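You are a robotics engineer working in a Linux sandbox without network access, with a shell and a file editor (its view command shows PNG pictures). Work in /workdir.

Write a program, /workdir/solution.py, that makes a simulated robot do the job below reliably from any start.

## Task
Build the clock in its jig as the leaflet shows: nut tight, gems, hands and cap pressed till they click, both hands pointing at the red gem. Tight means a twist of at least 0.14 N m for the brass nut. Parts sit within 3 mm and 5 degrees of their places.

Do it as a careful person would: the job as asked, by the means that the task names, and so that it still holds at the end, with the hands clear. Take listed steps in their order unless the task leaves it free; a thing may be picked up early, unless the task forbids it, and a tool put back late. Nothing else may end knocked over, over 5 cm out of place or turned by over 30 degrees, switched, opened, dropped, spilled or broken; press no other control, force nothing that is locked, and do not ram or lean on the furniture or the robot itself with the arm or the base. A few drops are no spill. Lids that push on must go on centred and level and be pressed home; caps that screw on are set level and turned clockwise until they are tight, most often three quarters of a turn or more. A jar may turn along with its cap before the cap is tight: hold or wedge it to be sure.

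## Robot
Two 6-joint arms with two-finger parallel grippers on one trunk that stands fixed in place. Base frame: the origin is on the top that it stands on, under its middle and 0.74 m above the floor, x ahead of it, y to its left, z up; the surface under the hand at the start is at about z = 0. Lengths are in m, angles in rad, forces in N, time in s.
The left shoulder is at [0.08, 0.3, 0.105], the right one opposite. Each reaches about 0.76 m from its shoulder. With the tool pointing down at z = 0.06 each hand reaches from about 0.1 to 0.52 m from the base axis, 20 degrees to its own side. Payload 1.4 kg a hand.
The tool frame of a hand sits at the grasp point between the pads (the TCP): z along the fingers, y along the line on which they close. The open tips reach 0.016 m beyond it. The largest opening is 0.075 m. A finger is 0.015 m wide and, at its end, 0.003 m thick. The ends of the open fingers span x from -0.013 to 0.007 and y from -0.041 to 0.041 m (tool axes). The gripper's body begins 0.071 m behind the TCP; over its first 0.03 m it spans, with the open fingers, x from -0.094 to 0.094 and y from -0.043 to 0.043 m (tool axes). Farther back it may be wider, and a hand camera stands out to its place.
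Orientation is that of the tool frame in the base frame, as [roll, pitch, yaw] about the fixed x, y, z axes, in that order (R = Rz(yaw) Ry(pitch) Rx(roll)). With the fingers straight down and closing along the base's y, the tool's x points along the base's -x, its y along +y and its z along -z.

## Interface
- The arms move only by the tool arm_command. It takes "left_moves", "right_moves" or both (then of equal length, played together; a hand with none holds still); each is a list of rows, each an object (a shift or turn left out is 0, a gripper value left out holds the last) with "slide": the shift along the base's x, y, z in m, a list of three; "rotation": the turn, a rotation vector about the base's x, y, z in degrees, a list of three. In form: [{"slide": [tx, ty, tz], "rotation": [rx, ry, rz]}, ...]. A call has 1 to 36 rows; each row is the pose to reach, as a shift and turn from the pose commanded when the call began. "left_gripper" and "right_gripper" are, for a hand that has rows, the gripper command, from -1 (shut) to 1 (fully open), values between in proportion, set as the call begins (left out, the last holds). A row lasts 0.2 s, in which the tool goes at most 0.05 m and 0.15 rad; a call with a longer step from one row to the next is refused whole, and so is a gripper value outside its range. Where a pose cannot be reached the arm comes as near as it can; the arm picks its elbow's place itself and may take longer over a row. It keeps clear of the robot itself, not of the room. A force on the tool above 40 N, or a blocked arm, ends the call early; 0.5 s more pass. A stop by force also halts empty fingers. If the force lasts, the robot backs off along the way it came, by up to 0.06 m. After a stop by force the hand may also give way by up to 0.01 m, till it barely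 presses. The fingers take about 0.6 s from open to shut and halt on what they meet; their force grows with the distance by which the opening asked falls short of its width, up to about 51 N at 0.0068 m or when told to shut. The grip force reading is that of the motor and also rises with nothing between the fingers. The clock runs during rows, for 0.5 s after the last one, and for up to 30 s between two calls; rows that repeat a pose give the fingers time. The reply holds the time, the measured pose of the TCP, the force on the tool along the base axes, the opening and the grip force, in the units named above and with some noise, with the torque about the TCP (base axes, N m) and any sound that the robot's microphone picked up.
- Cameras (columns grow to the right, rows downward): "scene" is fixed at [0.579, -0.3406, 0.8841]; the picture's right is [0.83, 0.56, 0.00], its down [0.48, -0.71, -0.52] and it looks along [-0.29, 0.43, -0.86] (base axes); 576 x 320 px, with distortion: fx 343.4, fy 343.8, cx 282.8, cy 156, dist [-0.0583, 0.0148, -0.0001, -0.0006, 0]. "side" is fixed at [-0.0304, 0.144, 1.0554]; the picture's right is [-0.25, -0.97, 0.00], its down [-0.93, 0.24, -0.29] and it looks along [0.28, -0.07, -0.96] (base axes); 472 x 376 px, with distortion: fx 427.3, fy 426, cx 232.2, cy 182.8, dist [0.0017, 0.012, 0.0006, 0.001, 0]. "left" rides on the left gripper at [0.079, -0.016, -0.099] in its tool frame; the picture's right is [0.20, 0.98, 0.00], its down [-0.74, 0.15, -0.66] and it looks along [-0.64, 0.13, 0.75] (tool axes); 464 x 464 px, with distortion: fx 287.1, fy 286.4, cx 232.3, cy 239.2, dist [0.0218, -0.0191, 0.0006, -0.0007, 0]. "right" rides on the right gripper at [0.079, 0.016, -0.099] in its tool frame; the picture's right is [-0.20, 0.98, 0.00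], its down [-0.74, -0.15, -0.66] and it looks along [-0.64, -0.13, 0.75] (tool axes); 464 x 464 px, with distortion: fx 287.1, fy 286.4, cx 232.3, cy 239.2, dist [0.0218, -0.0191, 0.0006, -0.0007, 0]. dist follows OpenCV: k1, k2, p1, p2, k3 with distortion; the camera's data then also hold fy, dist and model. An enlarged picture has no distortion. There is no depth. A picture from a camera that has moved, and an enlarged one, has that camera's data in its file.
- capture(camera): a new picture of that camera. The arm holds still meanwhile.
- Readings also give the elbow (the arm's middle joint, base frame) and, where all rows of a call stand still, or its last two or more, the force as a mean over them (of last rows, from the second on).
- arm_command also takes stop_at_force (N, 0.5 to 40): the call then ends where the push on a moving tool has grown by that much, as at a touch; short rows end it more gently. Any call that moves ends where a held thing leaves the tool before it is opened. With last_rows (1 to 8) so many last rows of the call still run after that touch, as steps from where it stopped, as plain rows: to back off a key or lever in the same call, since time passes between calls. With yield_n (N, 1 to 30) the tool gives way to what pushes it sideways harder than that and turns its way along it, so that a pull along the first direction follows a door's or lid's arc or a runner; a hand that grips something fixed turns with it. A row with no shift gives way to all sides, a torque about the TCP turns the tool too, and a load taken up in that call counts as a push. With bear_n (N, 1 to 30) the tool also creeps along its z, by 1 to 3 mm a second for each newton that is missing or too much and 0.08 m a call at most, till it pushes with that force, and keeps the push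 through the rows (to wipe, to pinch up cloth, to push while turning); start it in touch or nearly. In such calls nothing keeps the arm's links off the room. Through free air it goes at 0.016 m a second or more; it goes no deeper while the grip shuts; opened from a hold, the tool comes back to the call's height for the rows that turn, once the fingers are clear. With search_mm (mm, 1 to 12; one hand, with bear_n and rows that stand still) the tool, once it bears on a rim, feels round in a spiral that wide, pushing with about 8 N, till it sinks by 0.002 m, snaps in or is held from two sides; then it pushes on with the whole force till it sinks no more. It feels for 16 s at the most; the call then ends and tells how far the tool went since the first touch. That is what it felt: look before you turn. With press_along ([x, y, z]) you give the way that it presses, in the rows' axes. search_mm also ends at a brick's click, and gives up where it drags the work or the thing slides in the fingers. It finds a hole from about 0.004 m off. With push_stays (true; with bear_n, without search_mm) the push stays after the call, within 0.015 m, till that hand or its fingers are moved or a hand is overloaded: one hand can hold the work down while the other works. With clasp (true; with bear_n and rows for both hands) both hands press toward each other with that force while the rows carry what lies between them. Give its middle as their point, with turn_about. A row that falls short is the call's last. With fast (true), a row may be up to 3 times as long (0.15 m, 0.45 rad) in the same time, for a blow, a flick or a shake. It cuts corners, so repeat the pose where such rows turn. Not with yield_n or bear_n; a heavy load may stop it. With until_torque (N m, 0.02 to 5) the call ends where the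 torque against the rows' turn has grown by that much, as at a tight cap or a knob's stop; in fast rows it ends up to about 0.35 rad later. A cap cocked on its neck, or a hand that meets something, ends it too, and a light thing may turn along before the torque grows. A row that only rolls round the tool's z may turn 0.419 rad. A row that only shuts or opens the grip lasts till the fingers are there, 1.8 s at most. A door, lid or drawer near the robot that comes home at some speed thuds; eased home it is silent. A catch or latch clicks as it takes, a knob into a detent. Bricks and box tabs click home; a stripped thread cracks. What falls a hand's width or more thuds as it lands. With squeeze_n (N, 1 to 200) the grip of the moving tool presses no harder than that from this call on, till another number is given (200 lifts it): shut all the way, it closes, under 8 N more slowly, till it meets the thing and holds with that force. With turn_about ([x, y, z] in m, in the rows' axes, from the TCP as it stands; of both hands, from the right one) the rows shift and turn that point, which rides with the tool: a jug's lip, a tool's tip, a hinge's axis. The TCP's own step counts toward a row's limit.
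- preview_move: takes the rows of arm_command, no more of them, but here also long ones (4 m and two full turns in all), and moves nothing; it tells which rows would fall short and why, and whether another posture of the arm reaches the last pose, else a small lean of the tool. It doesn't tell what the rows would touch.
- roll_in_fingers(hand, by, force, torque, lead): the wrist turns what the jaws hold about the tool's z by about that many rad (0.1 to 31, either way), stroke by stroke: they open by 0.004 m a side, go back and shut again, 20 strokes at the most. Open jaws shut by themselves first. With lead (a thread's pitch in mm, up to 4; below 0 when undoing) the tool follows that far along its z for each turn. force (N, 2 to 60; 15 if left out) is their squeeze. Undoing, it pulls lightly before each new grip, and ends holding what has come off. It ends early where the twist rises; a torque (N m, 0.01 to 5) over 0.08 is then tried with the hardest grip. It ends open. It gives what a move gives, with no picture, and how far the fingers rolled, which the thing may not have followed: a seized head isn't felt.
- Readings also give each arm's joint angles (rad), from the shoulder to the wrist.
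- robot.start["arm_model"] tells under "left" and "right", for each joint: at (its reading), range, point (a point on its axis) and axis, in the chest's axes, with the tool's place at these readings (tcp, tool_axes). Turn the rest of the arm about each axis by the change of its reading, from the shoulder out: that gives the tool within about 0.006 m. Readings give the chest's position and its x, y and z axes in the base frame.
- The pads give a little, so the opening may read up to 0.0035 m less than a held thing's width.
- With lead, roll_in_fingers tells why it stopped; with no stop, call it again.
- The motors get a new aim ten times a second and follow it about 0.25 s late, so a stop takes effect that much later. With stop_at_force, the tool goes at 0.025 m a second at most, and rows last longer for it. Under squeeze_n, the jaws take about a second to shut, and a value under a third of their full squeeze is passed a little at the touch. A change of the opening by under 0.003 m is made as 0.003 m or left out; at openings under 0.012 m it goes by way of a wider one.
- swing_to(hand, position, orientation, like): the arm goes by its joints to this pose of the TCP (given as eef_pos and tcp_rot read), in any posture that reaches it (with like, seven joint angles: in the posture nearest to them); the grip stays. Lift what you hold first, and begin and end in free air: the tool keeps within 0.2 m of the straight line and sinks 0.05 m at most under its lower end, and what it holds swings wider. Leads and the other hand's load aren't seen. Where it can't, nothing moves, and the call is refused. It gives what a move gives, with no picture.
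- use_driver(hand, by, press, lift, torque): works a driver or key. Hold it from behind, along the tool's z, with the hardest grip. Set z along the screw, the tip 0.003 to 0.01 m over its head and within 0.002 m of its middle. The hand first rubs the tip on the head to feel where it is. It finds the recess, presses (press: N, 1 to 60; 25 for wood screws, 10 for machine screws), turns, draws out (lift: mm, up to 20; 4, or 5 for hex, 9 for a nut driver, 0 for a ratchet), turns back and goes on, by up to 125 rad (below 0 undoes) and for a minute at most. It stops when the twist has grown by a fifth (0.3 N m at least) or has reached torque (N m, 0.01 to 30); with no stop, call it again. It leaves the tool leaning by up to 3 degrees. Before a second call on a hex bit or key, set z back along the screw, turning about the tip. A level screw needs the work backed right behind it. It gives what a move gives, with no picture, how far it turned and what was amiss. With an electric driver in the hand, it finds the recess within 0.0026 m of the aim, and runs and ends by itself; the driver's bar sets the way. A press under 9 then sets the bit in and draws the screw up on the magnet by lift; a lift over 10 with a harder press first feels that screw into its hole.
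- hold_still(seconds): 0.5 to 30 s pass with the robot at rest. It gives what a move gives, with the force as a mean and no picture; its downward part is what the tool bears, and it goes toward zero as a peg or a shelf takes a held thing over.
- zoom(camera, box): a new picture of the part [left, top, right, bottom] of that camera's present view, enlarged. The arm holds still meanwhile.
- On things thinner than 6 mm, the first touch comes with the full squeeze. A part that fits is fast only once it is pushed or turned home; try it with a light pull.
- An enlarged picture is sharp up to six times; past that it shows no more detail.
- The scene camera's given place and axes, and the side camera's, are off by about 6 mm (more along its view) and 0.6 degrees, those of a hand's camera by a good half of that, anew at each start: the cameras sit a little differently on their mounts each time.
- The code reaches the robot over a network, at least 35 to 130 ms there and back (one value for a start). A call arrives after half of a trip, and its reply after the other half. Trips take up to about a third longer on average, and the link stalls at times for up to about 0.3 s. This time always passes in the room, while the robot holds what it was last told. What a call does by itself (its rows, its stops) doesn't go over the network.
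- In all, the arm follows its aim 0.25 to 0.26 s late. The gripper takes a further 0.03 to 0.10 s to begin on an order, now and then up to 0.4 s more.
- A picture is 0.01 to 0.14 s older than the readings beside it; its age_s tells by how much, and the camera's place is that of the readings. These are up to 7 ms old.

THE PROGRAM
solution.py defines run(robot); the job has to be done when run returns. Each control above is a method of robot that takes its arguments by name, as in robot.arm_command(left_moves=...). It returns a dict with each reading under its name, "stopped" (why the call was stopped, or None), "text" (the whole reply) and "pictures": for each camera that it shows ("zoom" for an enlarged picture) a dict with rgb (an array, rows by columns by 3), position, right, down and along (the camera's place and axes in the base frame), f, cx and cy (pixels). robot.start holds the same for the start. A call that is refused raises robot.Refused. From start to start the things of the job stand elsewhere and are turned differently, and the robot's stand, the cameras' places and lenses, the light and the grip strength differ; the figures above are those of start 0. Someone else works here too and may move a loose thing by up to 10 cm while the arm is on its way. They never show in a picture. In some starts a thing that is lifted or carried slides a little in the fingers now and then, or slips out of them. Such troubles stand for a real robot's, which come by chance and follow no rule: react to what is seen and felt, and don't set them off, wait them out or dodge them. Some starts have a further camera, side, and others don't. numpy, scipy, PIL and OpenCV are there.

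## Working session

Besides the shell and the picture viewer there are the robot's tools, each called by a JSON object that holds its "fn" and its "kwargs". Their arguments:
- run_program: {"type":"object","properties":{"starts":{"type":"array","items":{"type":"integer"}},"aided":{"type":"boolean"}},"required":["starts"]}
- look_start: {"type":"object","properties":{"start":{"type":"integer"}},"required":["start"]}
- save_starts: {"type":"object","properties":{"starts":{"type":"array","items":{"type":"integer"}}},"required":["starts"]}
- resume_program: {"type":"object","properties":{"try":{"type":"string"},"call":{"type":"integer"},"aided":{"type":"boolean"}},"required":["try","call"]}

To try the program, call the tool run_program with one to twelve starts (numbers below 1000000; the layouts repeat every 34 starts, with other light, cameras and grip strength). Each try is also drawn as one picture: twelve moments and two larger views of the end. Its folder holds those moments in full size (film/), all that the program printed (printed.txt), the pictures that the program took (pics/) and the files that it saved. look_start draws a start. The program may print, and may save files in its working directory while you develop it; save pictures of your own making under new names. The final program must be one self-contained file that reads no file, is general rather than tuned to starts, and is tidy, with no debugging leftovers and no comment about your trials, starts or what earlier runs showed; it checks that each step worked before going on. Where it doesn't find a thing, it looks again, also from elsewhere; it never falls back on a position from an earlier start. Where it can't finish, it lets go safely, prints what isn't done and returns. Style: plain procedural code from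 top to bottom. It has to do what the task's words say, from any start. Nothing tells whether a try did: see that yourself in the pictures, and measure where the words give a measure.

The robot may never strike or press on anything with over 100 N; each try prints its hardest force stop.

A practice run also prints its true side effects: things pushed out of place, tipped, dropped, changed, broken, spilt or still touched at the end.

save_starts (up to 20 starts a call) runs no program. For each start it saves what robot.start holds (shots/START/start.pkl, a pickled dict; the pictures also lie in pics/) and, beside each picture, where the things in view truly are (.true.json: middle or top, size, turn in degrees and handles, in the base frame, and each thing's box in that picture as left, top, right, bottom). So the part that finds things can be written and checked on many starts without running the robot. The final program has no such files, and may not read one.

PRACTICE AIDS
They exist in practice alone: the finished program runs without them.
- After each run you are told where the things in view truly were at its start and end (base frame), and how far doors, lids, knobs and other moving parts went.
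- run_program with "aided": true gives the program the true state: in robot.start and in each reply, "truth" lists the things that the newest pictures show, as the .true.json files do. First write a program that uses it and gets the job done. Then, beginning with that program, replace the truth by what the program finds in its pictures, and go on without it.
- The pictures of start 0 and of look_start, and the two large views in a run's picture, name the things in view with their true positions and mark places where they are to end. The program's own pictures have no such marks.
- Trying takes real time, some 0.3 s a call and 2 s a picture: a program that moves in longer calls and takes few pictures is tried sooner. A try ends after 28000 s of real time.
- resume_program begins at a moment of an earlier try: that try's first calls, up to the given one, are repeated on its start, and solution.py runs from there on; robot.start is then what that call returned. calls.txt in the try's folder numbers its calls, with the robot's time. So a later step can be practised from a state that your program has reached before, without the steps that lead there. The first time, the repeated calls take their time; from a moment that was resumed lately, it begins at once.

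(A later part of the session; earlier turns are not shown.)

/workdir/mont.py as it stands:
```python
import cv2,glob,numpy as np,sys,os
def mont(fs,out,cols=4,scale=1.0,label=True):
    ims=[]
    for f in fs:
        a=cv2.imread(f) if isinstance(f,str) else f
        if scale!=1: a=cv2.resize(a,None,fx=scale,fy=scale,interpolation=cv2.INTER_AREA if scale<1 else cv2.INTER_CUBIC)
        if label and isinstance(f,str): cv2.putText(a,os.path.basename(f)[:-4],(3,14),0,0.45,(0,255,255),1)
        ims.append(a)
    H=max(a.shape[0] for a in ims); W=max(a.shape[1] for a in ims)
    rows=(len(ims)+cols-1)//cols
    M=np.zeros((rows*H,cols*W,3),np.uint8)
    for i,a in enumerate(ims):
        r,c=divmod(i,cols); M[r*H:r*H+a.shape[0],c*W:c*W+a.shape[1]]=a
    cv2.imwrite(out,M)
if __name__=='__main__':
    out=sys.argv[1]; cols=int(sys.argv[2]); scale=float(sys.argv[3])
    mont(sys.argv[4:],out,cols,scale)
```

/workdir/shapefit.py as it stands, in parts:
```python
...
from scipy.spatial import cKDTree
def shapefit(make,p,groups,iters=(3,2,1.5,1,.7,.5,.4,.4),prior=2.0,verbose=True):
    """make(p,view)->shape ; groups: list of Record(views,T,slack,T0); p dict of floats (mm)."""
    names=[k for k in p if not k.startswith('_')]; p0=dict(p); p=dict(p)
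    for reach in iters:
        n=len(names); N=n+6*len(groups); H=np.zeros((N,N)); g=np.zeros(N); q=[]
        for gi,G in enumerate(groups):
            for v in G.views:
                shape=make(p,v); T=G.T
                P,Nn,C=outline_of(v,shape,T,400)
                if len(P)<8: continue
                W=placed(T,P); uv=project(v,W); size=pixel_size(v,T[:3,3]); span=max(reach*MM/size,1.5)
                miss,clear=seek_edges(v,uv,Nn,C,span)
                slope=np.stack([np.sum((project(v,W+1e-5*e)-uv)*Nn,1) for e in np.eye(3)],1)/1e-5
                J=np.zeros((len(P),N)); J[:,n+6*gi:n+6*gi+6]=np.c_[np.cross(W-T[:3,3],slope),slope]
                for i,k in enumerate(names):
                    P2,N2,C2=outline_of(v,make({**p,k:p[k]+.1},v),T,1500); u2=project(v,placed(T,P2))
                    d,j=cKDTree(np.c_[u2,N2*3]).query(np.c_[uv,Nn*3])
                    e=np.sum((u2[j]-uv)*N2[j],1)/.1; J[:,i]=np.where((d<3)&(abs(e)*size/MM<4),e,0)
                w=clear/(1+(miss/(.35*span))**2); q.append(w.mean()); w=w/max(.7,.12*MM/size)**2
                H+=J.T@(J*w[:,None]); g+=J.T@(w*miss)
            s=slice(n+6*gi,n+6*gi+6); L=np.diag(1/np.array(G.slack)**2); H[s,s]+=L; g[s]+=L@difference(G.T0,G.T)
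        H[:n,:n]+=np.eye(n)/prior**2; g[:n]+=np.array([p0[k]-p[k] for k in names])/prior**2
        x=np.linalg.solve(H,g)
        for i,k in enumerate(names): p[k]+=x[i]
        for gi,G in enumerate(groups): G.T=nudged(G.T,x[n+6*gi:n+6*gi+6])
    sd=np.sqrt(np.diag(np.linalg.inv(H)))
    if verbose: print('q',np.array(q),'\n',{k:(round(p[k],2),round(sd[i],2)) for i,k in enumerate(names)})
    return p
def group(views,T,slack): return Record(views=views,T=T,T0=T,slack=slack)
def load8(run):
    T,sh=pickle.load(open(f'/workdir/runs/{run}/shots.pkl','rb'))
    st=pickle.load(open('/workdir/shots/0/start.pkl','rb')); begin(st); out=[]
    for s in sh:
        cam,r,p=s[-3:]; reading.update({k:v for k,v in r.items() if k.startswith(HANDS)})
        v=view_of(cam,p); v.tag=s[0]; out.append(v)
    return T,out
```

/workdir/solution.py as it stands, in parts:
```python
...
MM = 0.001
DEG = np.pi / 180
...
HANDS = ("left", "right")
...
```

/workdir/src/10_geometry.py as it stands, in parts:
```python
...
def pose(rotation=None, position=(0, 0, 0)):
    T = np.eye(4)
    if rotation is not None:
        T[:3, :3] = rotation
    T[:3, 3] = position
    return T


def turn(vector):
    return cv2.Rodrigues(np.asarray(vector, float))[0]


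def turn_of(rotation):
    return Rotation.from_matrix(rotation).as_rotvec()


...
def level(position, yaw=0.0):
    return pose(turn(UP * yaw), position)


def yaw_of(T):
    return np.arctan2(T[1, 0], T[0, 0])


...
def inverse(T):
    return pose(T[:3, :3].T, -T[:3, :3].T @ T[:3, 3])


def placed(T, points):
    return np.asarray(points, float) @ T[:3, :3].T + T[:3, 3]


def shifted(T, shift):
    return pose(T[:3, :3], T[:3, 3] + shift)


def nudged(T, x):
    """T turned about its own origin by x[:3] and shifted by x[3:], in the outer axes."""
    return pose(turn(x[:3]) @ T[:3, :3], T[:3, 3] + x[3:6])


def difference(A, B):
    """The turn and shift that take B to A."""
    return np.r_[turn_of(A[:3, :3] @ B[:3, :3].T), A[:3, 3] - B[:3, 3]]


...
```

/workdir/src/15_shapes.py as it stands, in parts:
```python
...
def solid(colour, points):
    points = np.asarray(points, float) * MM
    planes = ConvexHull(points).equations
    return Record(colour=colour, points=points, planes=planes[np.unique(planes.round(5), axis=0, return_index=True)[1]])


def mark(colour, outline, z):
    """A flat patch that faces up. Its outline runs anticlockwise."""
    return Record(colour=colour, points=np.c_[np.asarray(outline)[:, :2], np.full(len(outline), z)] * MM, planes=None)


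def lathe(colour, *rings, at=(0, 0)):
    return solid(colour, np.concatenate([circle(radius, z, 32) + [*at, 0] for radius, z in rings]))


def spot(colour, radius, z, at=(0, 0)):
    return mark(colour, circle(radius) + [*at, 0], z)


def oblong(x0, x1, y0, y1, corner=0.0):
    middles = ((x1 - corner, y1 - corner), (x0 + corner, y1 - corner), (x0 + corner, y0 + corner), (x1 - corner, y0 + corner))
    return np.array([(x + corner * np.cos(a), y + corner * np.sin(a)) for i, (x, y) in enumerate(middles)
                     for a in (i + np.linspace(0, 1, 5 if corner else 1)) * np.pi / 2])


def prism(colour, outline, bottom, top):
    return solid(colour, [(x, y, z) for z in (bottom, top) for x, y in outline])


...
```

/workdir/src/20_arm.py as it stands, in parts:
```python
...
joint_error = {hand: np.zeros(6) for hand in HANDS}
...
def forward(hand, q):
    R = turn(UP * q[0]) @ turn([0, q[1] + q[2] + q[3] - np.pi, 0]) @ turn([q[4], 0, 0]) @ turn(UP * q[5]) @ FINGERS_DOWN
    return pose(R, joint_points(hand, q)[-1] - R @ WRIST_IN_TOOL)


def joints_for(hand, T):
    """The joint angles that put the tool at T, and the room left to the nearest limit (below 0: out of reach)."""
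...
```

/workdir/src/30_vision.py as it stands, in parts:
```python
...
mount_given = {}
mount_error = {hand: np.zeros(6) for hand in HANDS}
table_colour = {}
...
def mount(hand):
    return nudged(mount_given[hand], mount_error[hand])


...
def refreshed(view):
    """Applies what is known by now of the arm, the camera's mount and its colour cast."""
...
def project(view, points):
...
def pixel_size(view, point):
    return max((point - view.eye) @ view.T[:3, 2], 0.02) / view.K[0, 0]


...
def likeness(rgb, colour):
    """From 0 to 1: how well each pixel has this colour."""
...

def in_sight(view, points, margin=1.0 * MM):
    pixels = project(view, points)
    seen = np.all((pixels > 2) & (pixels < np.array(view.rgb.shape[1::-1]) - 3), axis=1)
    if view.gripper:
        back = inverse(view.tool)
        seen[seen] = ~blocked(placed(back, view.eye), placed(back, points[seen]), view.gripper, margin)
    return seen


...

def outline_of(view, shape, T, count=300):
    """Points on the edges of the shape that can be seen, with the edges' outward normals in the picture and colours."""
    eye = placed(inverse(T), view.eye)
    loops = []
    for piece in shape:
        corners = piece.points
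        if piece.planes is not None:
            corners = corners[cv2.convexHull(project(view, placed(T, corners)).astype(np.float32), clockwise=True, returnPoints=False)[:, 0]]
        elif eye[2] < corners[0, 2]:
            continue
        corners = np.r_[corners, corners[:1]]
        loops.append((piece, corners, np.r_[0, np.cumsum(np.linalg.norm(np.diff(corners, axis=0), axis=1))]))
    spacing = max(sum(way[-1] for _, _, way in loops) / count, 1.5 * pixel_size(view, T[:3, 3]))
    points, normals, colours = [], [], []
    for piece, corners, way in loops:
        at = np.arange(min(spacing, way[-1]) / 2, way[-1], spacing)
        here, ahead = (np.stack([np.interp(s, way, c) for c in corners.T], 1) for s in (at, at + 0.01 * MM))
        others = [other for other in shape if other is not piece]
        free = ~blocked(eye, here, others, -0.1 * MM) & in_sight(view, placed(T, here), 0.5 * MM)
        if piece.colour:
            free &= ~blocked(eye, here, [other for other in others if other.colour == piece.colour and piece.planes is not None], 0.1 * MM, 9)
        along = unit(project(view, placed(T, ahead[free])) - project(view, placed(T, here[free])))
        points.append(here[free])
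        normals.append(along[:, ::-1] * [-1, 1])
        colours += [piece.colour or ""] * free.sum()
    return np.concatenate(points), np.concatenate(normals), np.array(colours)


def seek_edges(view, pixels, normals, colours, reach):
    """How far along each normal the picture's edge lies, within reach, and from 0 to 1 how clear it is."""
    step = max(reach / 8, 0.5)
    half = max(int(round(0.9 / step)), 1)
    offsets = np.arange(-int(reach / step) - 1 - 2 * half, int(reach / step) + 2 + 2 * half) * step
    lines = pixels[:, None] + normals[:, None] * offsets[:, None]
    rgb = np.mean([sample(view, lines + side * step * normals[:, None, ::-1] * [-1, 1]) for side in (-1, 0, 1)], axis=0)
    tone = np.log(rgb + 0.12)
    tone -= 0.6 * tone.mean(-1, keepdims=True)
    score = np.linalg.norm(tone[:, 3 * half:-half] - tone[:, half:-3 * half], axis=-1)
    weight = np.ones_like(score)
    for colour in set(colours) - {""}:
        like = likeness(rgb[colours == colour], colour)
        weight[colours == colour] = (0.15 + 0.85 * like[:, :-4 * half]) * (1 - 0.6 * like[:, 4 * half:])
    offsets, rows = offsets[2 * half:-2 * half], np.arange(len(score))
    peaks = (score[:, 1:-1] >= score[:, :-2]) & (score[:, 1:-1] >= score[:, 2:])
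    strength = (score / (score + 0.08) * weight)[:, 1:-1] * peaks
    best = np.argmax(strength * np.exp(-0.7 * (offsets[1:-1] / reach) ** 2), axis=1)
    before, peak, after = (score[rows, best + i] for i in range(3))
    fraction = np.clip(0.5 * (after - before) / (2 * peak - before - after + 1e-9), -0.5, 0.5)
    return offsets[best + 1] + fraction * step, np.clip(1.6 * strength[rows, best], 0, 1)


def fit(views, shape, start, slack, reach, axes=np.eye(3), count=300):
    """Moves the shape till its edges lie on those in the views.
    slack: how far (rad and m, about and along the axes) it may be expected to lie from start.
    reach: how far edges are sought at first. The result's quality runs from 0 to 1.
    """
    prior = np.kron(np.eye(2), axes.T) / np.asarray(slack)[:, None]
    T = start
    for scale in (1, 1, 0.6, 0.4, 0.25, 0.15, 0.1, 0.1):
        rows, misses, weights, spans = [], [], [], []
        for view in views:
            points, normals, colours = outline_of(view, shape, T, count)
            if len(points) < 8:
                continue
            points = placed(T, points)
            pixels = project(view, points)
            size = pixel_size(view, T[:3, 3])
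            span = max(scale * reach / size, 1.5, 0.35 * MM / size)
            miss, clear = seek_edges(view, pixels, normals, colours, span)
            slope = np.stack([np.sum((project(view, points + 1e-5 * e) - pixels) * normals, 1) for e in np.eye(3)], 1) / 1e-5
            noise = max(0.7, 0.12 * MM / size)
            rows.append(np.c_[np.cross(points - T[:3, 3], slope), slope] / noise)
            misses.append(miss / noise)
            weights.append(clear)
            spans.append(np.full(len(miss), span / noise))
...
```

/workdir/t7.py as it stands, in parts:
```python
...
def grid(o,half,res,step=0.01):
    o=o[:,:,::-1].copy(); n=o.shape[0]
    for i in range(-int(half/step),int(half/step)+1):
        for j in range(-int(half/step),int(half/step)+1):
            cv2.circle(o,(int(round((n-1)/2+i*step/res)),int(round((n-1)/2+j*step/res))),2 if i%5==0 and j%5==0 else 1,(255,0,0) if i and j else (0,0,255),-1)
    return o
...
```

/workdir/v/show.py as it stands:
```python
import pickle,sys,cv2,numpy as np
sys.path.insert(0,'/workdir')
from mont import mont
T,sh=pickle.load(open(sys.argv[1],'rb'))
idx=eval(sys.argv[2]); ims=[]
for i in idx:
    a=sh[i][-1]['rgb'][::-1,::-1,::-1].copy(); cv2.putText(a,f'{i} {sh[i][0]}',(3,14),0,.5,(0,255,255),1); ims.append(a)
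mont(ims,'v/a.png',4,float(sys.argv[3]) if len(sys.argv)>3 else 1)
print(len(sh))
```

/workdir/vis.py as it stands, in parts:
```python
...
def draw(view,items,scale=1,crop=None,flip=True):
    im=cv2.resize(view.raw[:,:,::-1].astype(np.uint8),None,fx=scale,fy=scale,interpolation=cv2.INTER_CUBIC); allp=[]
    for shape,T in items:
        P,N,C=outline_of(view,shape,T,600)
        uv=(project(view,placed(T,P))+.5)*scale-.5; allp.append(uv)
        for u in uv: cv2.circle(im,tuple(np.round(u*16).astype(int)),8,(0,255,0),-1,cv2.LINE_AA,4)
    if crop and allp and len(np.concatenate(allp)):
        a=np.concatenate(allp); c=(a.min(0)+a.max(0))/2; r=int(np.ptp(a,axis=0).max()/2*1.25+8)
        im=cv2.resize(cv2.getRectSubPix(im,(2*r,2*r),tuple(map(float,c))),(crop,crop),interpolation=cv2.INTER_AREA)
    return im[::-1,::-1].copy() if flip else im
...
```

```bash
cd /workdir && python3 - <<'E'
s=open('src/30_vision.py').read()
s=s.replace('''def outline_of(view, shape, T, count=300):
    """Points on the edges of the shape that can be seen, with the edges' outward normals in the picture and colours."""''','''def outline_of(view, shape, T, count=300):
    """Points on the edges of the shape that face the camera, with their outward normals in the picture and colours."""''')
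s=s.replace(" & in_sight(view, placed(T, here), 0.5 * MM)","")
s=s.replace('''        points.append(here[free])''','''        points.append(placed(T, here[free]))''')
s=s.replace('''            points, normals, colours = outline_of(view, shape, T, count)
            if len(points) < 8:
                continue
            points = placed(T, points)
''','''            points, normals, colours = outline_of(view, shape, T, count)
            seen = in_sight(view, points)
            if seen.sum() < 8:
                continue
            points, normals, colours = points[seen], normals[seen], colours[seen]
''')
s=s.replace("def in_sight(view, points, margin=1.0 * MM):","def in_sight(view, points, margin=0.7 * MM):")
s=s.replace('''def seek_edges(''','''def grid(reach, step):
    """Shifts within reach along each axis."""
    axes = [np.arange(-np.floor(r / step + 0.01), np.floor(r / step + 0.01) + 1) * step for r in reach]
    return np.stack(np.meshgrid(*axes), -1).reshape(-1, 3)


def open_pixels(view):
    """1 where the picture shows something other than the gripper."""
    mask = np.ones(view.rgb.shape[:2], np.uint8)
    for piece in view.gripper:
        cv2.fillConvexPoly(mask, cv2.convexHull(project(view, placed(view.tool, piece.points)).round().astype(np.int32)), 0)
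    return cv2.erode(mask, np.ones((5, 5), np.uint8))


def match(view, shape, starts, shifts, step, count=120):
    """Tries each start with each shift. For each start: how well the colours fill the outline, and the best pose."""
    width = max(0.7 * step / pixel_size(view, starts[0][:3, 3]), 1.0)
    visible = open_pixels(view).astype(np.float32)
    maps = {colour: cv2.GaussianBlur(likeness(view.rgb, colour), (0, 0), 0.5 * width) for colour in {piece.colour for piece in shape} - {None}}
    found = []
    for T in starts:
        points, normals, colours = outline_of(view, shape, T, count)
        total, seen = 0.0, 0.0
        for colour in set(colours) - {""}:
            pixels = project(view, points[colours == colour] + shifts[:, None]).astype(np.float32)
            across = (normals[colours == colour] * width).astype(np.float32)
            inner, outer, shown = (cv2.remap(image, at, None, cv2.INTER_LINEAR) for image, at in
                                   ((maps[colour], pixels - across), (maps[colour], pixels + across), (visible, pixels)))
            total, seen = total + np.sum((inner - outer) * shown, axis=1), seen + shown.sum(1)
        score = total / np.maximum(seen, 0.6 * np.sum(colours != ""))
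        found.append((score.max(), shifted(T, shifts[score.argmax()])))
    return sorted(found, key=lambda entry: -entry[0])


def seek_edges(''')
open('src/30_vision.py','w').write(s)
s=open('vis.py').read()
s=s.replace("P,N,C=outline_of(view,shape,T,600)\n","P,N,C=outline_of(view,shape,T,600); P=P[in_sight(view,P)]\n").replace("project(view,placed(T,P))","project(view,P)")
open('vis.py','w').write(s)
s=open('shapefit.py').read()
s=s.replace("P,Nn,C=outline_of(v,shape,T,400)\n","P,Nn,C=outline_of(v,shape,T,400); k=in_sight(v,P)&keep(P,T); P,Nn,C=P[k],Nn[k],C[k]\n").replace("W=placed(T,P);","W=P;").replace("u2=project(v,placed(T,P2))","u2=project(v,P2)").replace("verbose=True)","verbose=True,keep=lambda P,T:True)")
open('shapefit.py','w').write(s)
E
cat > f1.py <<'E'
from shapefit import *
p=dict(xa=-4,ta=3,zk=-5,xc=-18,tk=6,y0=0,yk=0,ye0=4,ye1=26,xe=7,xm=-48,ym=3)
def make(p,v):
    out=[]
    for s in (1,-1):
        g=v.gap/2/MM
        ring=lambda z,x0,x1,y0,y1:[(x,s*(g+y),z) for x in (x0,x1) for y in (y0,y1)]
        knee=ring(p['zk'],p['xc'],7,p['yk'],p['tk'])
        out+=[solid('black',ring(16,p['xa'],6.5,p['y0'],p['ta'])+knee),
              solid('black',knee+[(p['xe'],s*(g+y),-58) for y in (p['ye0'],p['ye1'])]+[(p['xm'],s*(g+y),z) for y in (p['ym'],p['ym']+10) for z in (-35,-58)])]
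    return out
if __name__=='__main__':
    G=[]
    for run in ('008_start0','008_start68'):
        T,vs=load8(run)
        for h in HANDS:
            w=[v for v in vs[:14] if v.camera==h]
            for v in w: v.T=mount(h); v.eye=v.T[:3,3]; v.tool=np.eye(4)
            sc,T=match(w[0],make(p,w[0]),[np.eye(4)],grid([.009,.009,.018],.002)@w[0].T[:3,:3].T,.002)[0]; print(sc,T[:3,3]/MM)
            g=group(w,T,[.006]*3+[.01]*3); g.T0=np.eye(4); G.append(g)
    p=shapefit(make,p,G,keep=lambda P,T:placed(inverse(T),P)[:,2]>-.033,prior=4)
    for g in G: print(difference(g.T,np.eye(4))/([DEG]*3+[MM]*3))
    mont([draw(g.views[i],[(make(p,g.views[i]),g.T)]) for g in G[1:3] for i in (0,3,4,6)],'v/a.png',4)
E
time python3 f1.py
```

```text
0.4898843484514847 [ 2.17 -2.49 -3.02]
0.5336498942300374 [-4.46  1.11  1.71]
0.48596435773337104 [ 8.12  0.38 -9.05]
0.38620039443972604 [ 2.16  2.5  -3.02]
q [0.29 0.55 0.45 0.24 0.15 0.73 0.67 0.37 0.68 0.55 0.26 0.3  0.54 0.57 0.4  0.52 0.44 0.36 0.27 0.63 0.59 0.18 0.39 0.42 0.22 0.2  0.33 0.53] 
 {'xa': (np.float64(-8.79), np.float64(0.2)), 'ta': (np.float64(1.89), np.float64(0.03)), 'zk': (np.float64(-10.27), np.float64(0.17)), 'xc': (np.float64(-30.65), np.float64(0.27)), 'tk': (np.float64(6.29), np.float64(0.04)), 'y0': (np.float64(-0.38), np.float64(0.02)), 'yk': (np.float64(0.34), np.float64(0.03)), 'ye0': (np.float64(2.79), np.float64(0.12)), 'ye1': (np.float64(24.72), np.float64(0.18)), 'xe': (np.float64(8.84), np.float64(0.31)), 'xm': (np.float64(-58.97), np.float64(0.94)), 'ym': (np.float64(3.3), np.float64(0.19))}
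[-0.17 -0.02 -0.35  5.15 -2.53 -7.47]
[ 0.35 -0.05  0.87 -2.25  1.86 -1.52]
[ -0.85  -0.01  -0.21  10.54   0.46 -11.67]
[ 0.26  0.28  0.58  4.84  3.82 -6.89]
real	0m10.815s
user	0m10.547s
sys	0m0.440s
```

View /workdir/v/a.png

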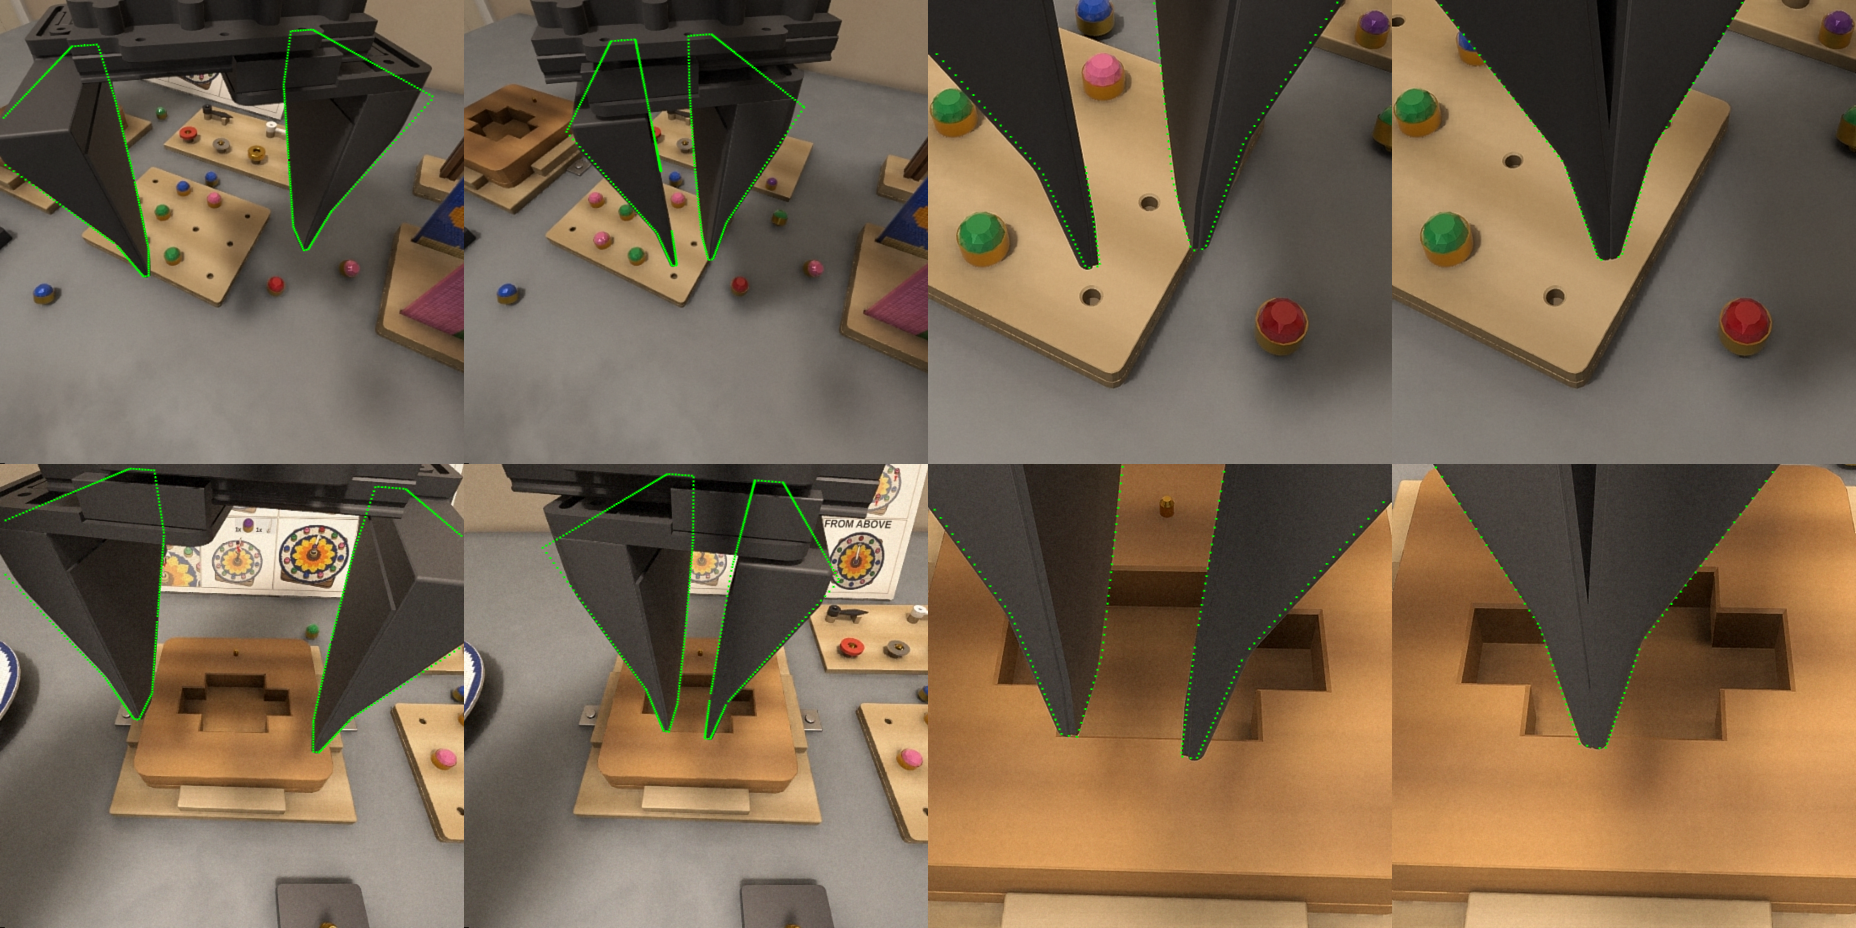

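```bash
cd /workdir && sed -i 's/w=\[v for v in vs\[:14\] if v.camera==h\]/w=[v for v in vs[:10] if v.camera==h]/; s/p=dict(xa=-4.*/p=dict(xa=-8,ta=2.5,zk=-10,xc=-28,tk=7,y0=0,yk=0.5,ye0=4,ye1=26,xe=7,xm=-55,ym=3,g75=0)/; s|g=v.gap/2/MM|g=v.gap/2/MM+p["g75"]*(v.gap>.07)|; s/for i in (0,3,4,6)/for i in (0,1,2,4)/' f1.py && sed -i 's/(round(p\[k\],2),round(sd\[i\],2))/round(float(p[k]),2)/' shapefit.py && python3 f1.py
```

```text
0.44433579935099504 [ 3.26 -2.71 -7.35]
0.5026997241999582 [-4.46  1.11  1.71]
0.467121587327186 [  9.4    0.12 -10.56]
0.410461508880785 [ 3.45  2.77 -4.52]
q [0.61 0.6  0.52 0.56 0.57 0.73 0.65 0.68 0.55 0.75 0.71 0.63 0.54 0.6  0.62 0.48 0.37 0.5  0.38 0.62] 
 {'xa': -5.98, 'ta': 2.95, 'zk': -11.27, 'xc': -27.94, 'tk': 7.69, 'y0': 0.06, 'yk': 0.65, 'ye0': 3.9, 'ye1': 26.94, 'xe': 7.6, 'xm': -53.65, 'ym': 3.41, 'g75': 0.09}
[ 0.15  0.38  0.2   2.2  -1.97 -2.86]
[-0.01  0.18  0.45 -5.33  1.35  2.96]
[-0.34  0.37  0.45  7.91  1.06 -7.54]
[-0.12  0.53  0.3   1.78  3.35 -2.38]
```

View /workdir/v/a.png

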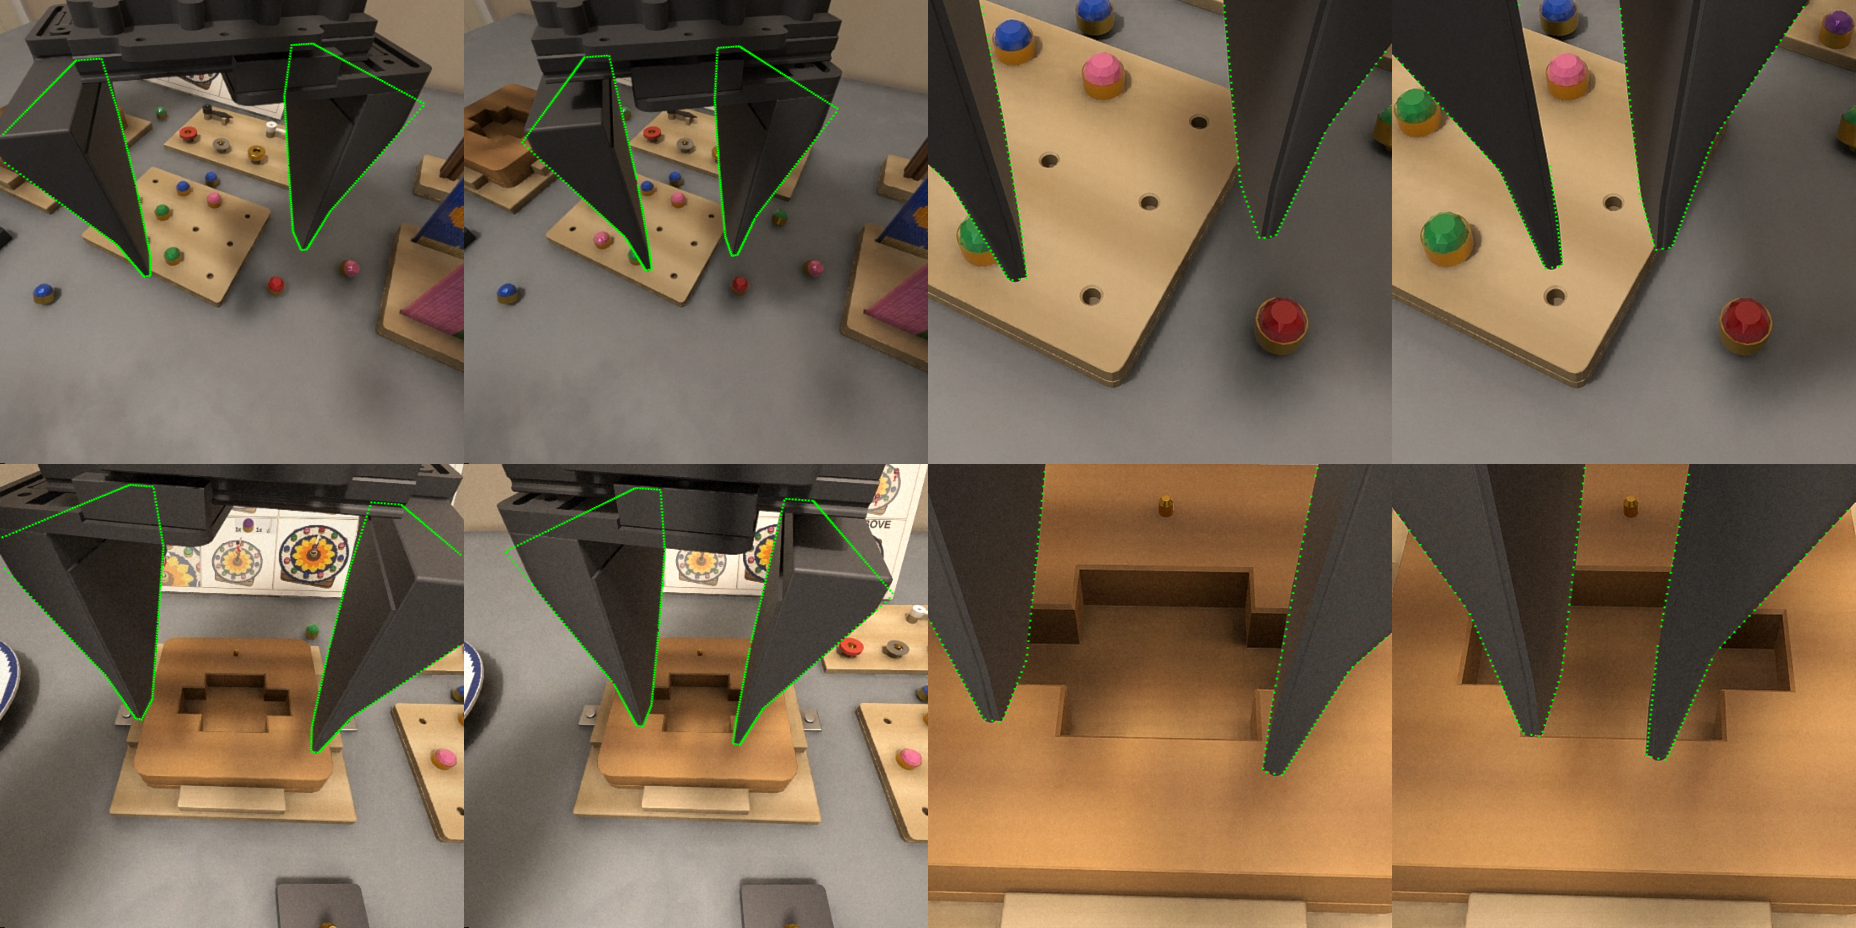

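```bash
cd /workdir && python3 v/show.py runs/008_start0/shots.pkl "[22,24,25,26,27,28,29,31]"
```

```text
32
```

View /workdir/v/a.png

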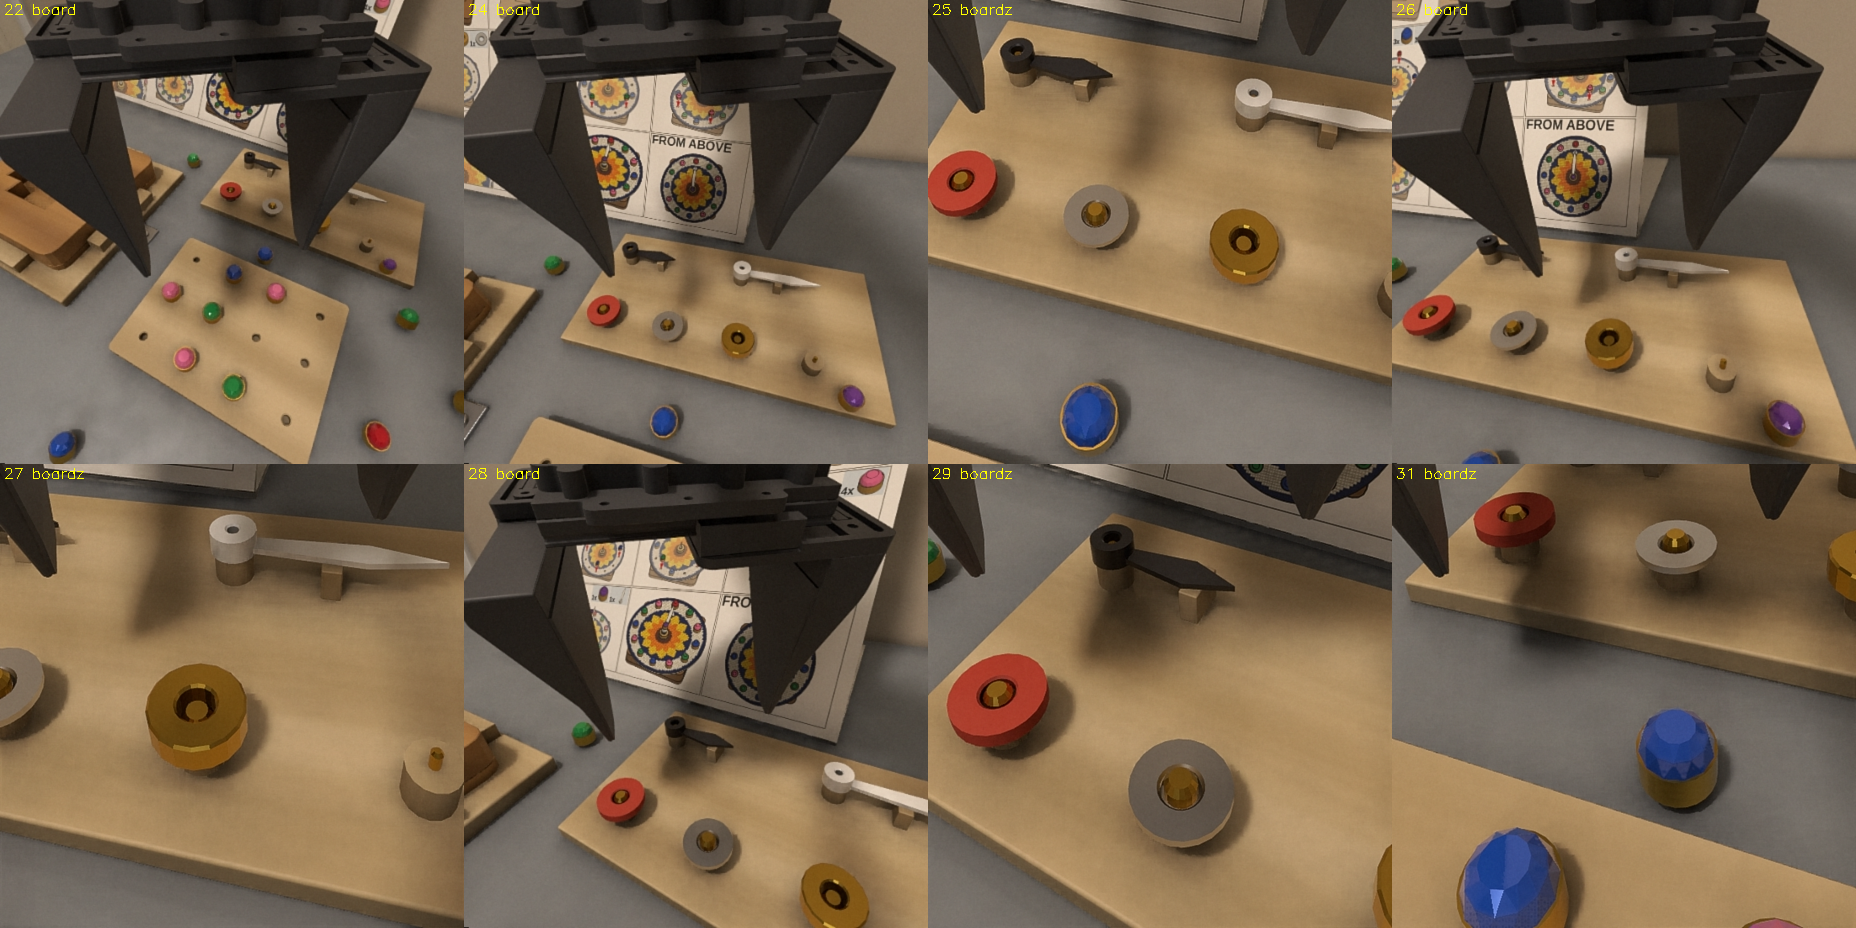

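```bash
cd /workdir && cat > src/16_parts.py <<'E'

def gripper_shape(gap):
    """The two finger tips, the two finger roots and the body, in the tool frame."""
    def section(z, x0, x1, y0, y1):
        return [(x, gap / 2 / MM + y, z) for x in (x0, x1) for y in (y0, y1)]
    knee = section(-11.3, -28, 7, 0.65, 7.7)
    parts = (section(16, -6, 6.5, 0, 3) + knee, knee + section(-58, 7.5, 7.6, 3.9, 27) + section(-35, -53.6, -53, 3.4, 13) + section(-58, -53.6, -53, 3.4, 13))
    return [solid("black", np.array(part) * [1, side, 1]) for part in parts for side in (1, -1)] + [prism(None, oblong(-94, 8, -72, 72), -100, -56)]
E
python3 - <<'E'
s=open('/workdir/src/30_vision.py').read()
s=s.replace("return nudged(mount_given[hand], mount_error[hand])","return nudged(np.eye(4), mount_error[hand]) @ mount_given[hand]")
s+='''

# ---------------------------------------------------------------- calibration

fixes = []


def find_fingers(views):
    """Sets the camera's place on its hand by where the finger tips show."""
    hand = views[0].camera
    tips, T = views[0].gripper[:2], views[0].tool
    bare = [Record(**{**vars(view), "gripper": []}) for view in views]
    start = match(bare[0], tips, [T], grid([0.010, 0.010, 0.020], 2 * MM) @ views[0].T[:3, :3].T, 2 * MM)[0][1]
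    found = fit(bare, tips, start, [1e-4] * 3 + [0.01] * 3, 2.5 * MM)
    if found.quality > 0.45:
        mount_error[hand][3:] += (inverse(found.T) @ T)[:3, 3]
    return found.quality > 0.45


def add_fix(view, thing, found):
    """Keeps where a view showed a thing that lies level at a known height."""
    spread = [0.2 * DEG] * 3 + [1 * MM + 0.003 * np.linalg.norm(found.T[:3, 3] - view.eye)] * 3
    covariance = 6 * np.linalg.inv(found.knowledge + np.eye(6)) + np.diag(spread) ** 2
    fixes.append(Record(hand=view.camera, q=joints_for(view.camera, view.read)[0], thing=thing,
                        seen=inverse(view.T) @ found.T, weight=np.linalg.inv(np.linalg.cholesky(covariance))))


def calibrate():
    """Finds the joint errors and camera tilts with which all fixes agree, and where the things then lie."""
    things = list({id(fix.thing): fix.thing for fix in fixes}.values())
    index = {id(thing): 18 + 3 * i for i, thing in enumerate(things)}

    def place(x, thing):
        i = index[id(thing)]
        return level([x[i], x[i + 1], thing.T[2, 3]], x[i + 2])

    def misses(x):
        errors = {hand: x[9 * i:9 * i + 9] for i, hand in enumerate(HANDS)}
        mounts = {hand: pose(turn(errors[hand][6:]), mount_error[hand][3:]) @ mount_given[hand] for hand in HANDS}
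        return np.concatenate([x[:18] / np.tile([2.5 * DEG] * 6 + [0.3 * DEG] * 3, 2)] + [
            fix.weight @ difference(forward(fix.hand, fix.q + errors[fix.hand][:6]) @ mounts[fix.hand] @ fix.seen, place(x, fix.thing))
            for fix in fixes])

    x = np.concatenate([np.r_[joint_error[hand], mount_error[hand][:3]] for hand in HANDS] + [[*thing.T[:2, 3], yaw_of(thing.T)] for thing in things])
    for loss in ("soft_l1", "cauchy"):
        x = least_squares(misses, x, loss=loss, f_scale=2.0, x_scale=0.01, max_nfev=15, ftol=1e-4).x
    for i, hand in enumerate(HANDS):
        joint_error[hand], mount_error[hand][:3] = x[9 * i:9 * i + 6], x[9 * i + 6:9 * i + 9]
    for thing in things:
        thing.T = place(x, thing)
    return misses(x)[18:].reshape(-1, 6)
'''
open('/workdir/src/30_vision.py','w').write(s)
s=open('/workdir/shapefit.py').read()
s=s.replace("    return T,out","""    for h in HANDS:
        mount_error[h][:]=0; joint_error[h][:]=0
        w=[v for v in out if v.camera==h]; px=np.concatenate([v.raw[:150:3,::3].reshape(-1,3) for v in w]); sat=np.ptp(px,axis=1)/(px.max(1)+1)
        table_colour[h]=np.median(px[(sat<.25)&(px.max(1)>80)],0); ok=find_fingers([refreshed(w[0])]); print(h,ok,mount_error[h][3:]/MM,table_colour[h])
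    for v in out: refreshed(v)
    return {t['name']:t for t in T},out""")
open('/workdir/shapefit.py','w').write(s)
E
cat > f4.py <<'E'
from shapefit import *
pb=dict(c=12,x0=-38,x1=26,y=29,s0=-21,s1=9,sy=49,peg=50,pr=2.2,ph=5,bx=75)
def base(p,v=None):
    z=36; x0,x1,y,s0,s1,sy=[p[k] for k in 'x0 x1 y s0 s1 sy'.split()]
    half=[(x1,y),(s1,y),(s1,sy),(s0,sy),(s0,y),(x0,y)]
    cross=half+[(a,-b) for a,b in half[::-1]]
    return [mark('oak',oblong(-p['bx'],p['bx'],-75,75,p['c']),z),mark(None,cross,z),lathe(None,(p['pr'],z),(p['pr'],z+p['ph']-1.5),(1.2,z+p['ph']),at=(p['peg'],0))]
pt=dict(x=60,y=80,c=4,r=3.2)
def tray(p,v=None): return [mark('pine',oblong(-p['x'],p['x'],-p['y'],p['y'],p['c']),12)]+[spot(None,p['r'],12,(x,y)) for x in (-40,0,40) for y in (-60,-20,20,60)]
if __name__=='__main__':
    G=[]; ims=[]
    for run in ('008_start0','008_start68'):
        T,vs=load8(run)
        for i in (6,14,15,16,17):
            v=vs[i]; sh=base(pb)
            sc,T0=match(v,sh,[level([.336,.13,0])],grid([.04,.04,.02],.005),.005)[0]
            f=fit([v],sh,T0,[.08]*3+[.03]*3,.012); print(i,round(sc,2),round(f.quality,2),f.T[:3,3]/MM,turn_of(f.T[:3,:3])/DEG)
            G.append(group([v],f.T,[.08]*3+[.03]*3))
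    pb=shapefit(base,pb,G)
    mont([draw(g.views[0],[(base(pb),g.T)],2,460) for g in G[2:]],'v/a.png',4)
E
time python3 f4.py
```

```text
left True [-2.34  2.2   3.53] [136. 126. 113.]
right True [ 5.02 -1.15 -2.03] [125. 118. 111.]
6 0.49 0.38 [338.72 116.79   7.86] [-2.14 -6.28 -0.35]
14 0.5 0.39 [342.07 121.08   2.42] [-1.19 -3.91  0.48]
15 0.64 0.45 [342.39 118.86   6.26] [-1.67 -4.27 -0.38]
16 0.51 0.38 [341.64 123.29   6.46] [-3.41 -2.43 -0.42]
17 0.41 0.44 [341.4  119.38  15.48] [-1.75 -2.92  0.19]
left True [-7.98 -0.77  8.1 ] [155. 147. 137.]
right True [-2.06 -3.23  3.68] [164. 145. 132.]
6 0.47 0.39 [339.3  116.73   9.02] [-1.89 -6.35 -0.44]
14 0.5 0.49 [343.46 121.62   2.58] [-0.74 -2.89 -0.03]
15 0.6 0.46 [342.99 119.91   6.41] [-0.97 -4.05 -0.27]
16 0.44 0.43 [344.26 122.98   6.18] [-3.16 -3.25 -0.04]
17 0.37 0.43 [342.54 119.25  15.76] [-1.28 -3.45  0.39]
q [0.45 0.61 0.63 0.41 0.44 0.44 0.57 0.59 0.46 0.43] 
 {'c': 13.09, 'x0': -37.06, 'x1': 24.34, 'y': 28.79, 's0': -20.16, 's1': 7.83, 'sy': 47.88, 'peg': 50.38, 'pr': 2.04, 'ph': 4.79, 'bx': 75.38}
real	0m4.676s
user	0m6.733s
sys	0m0.564s
```

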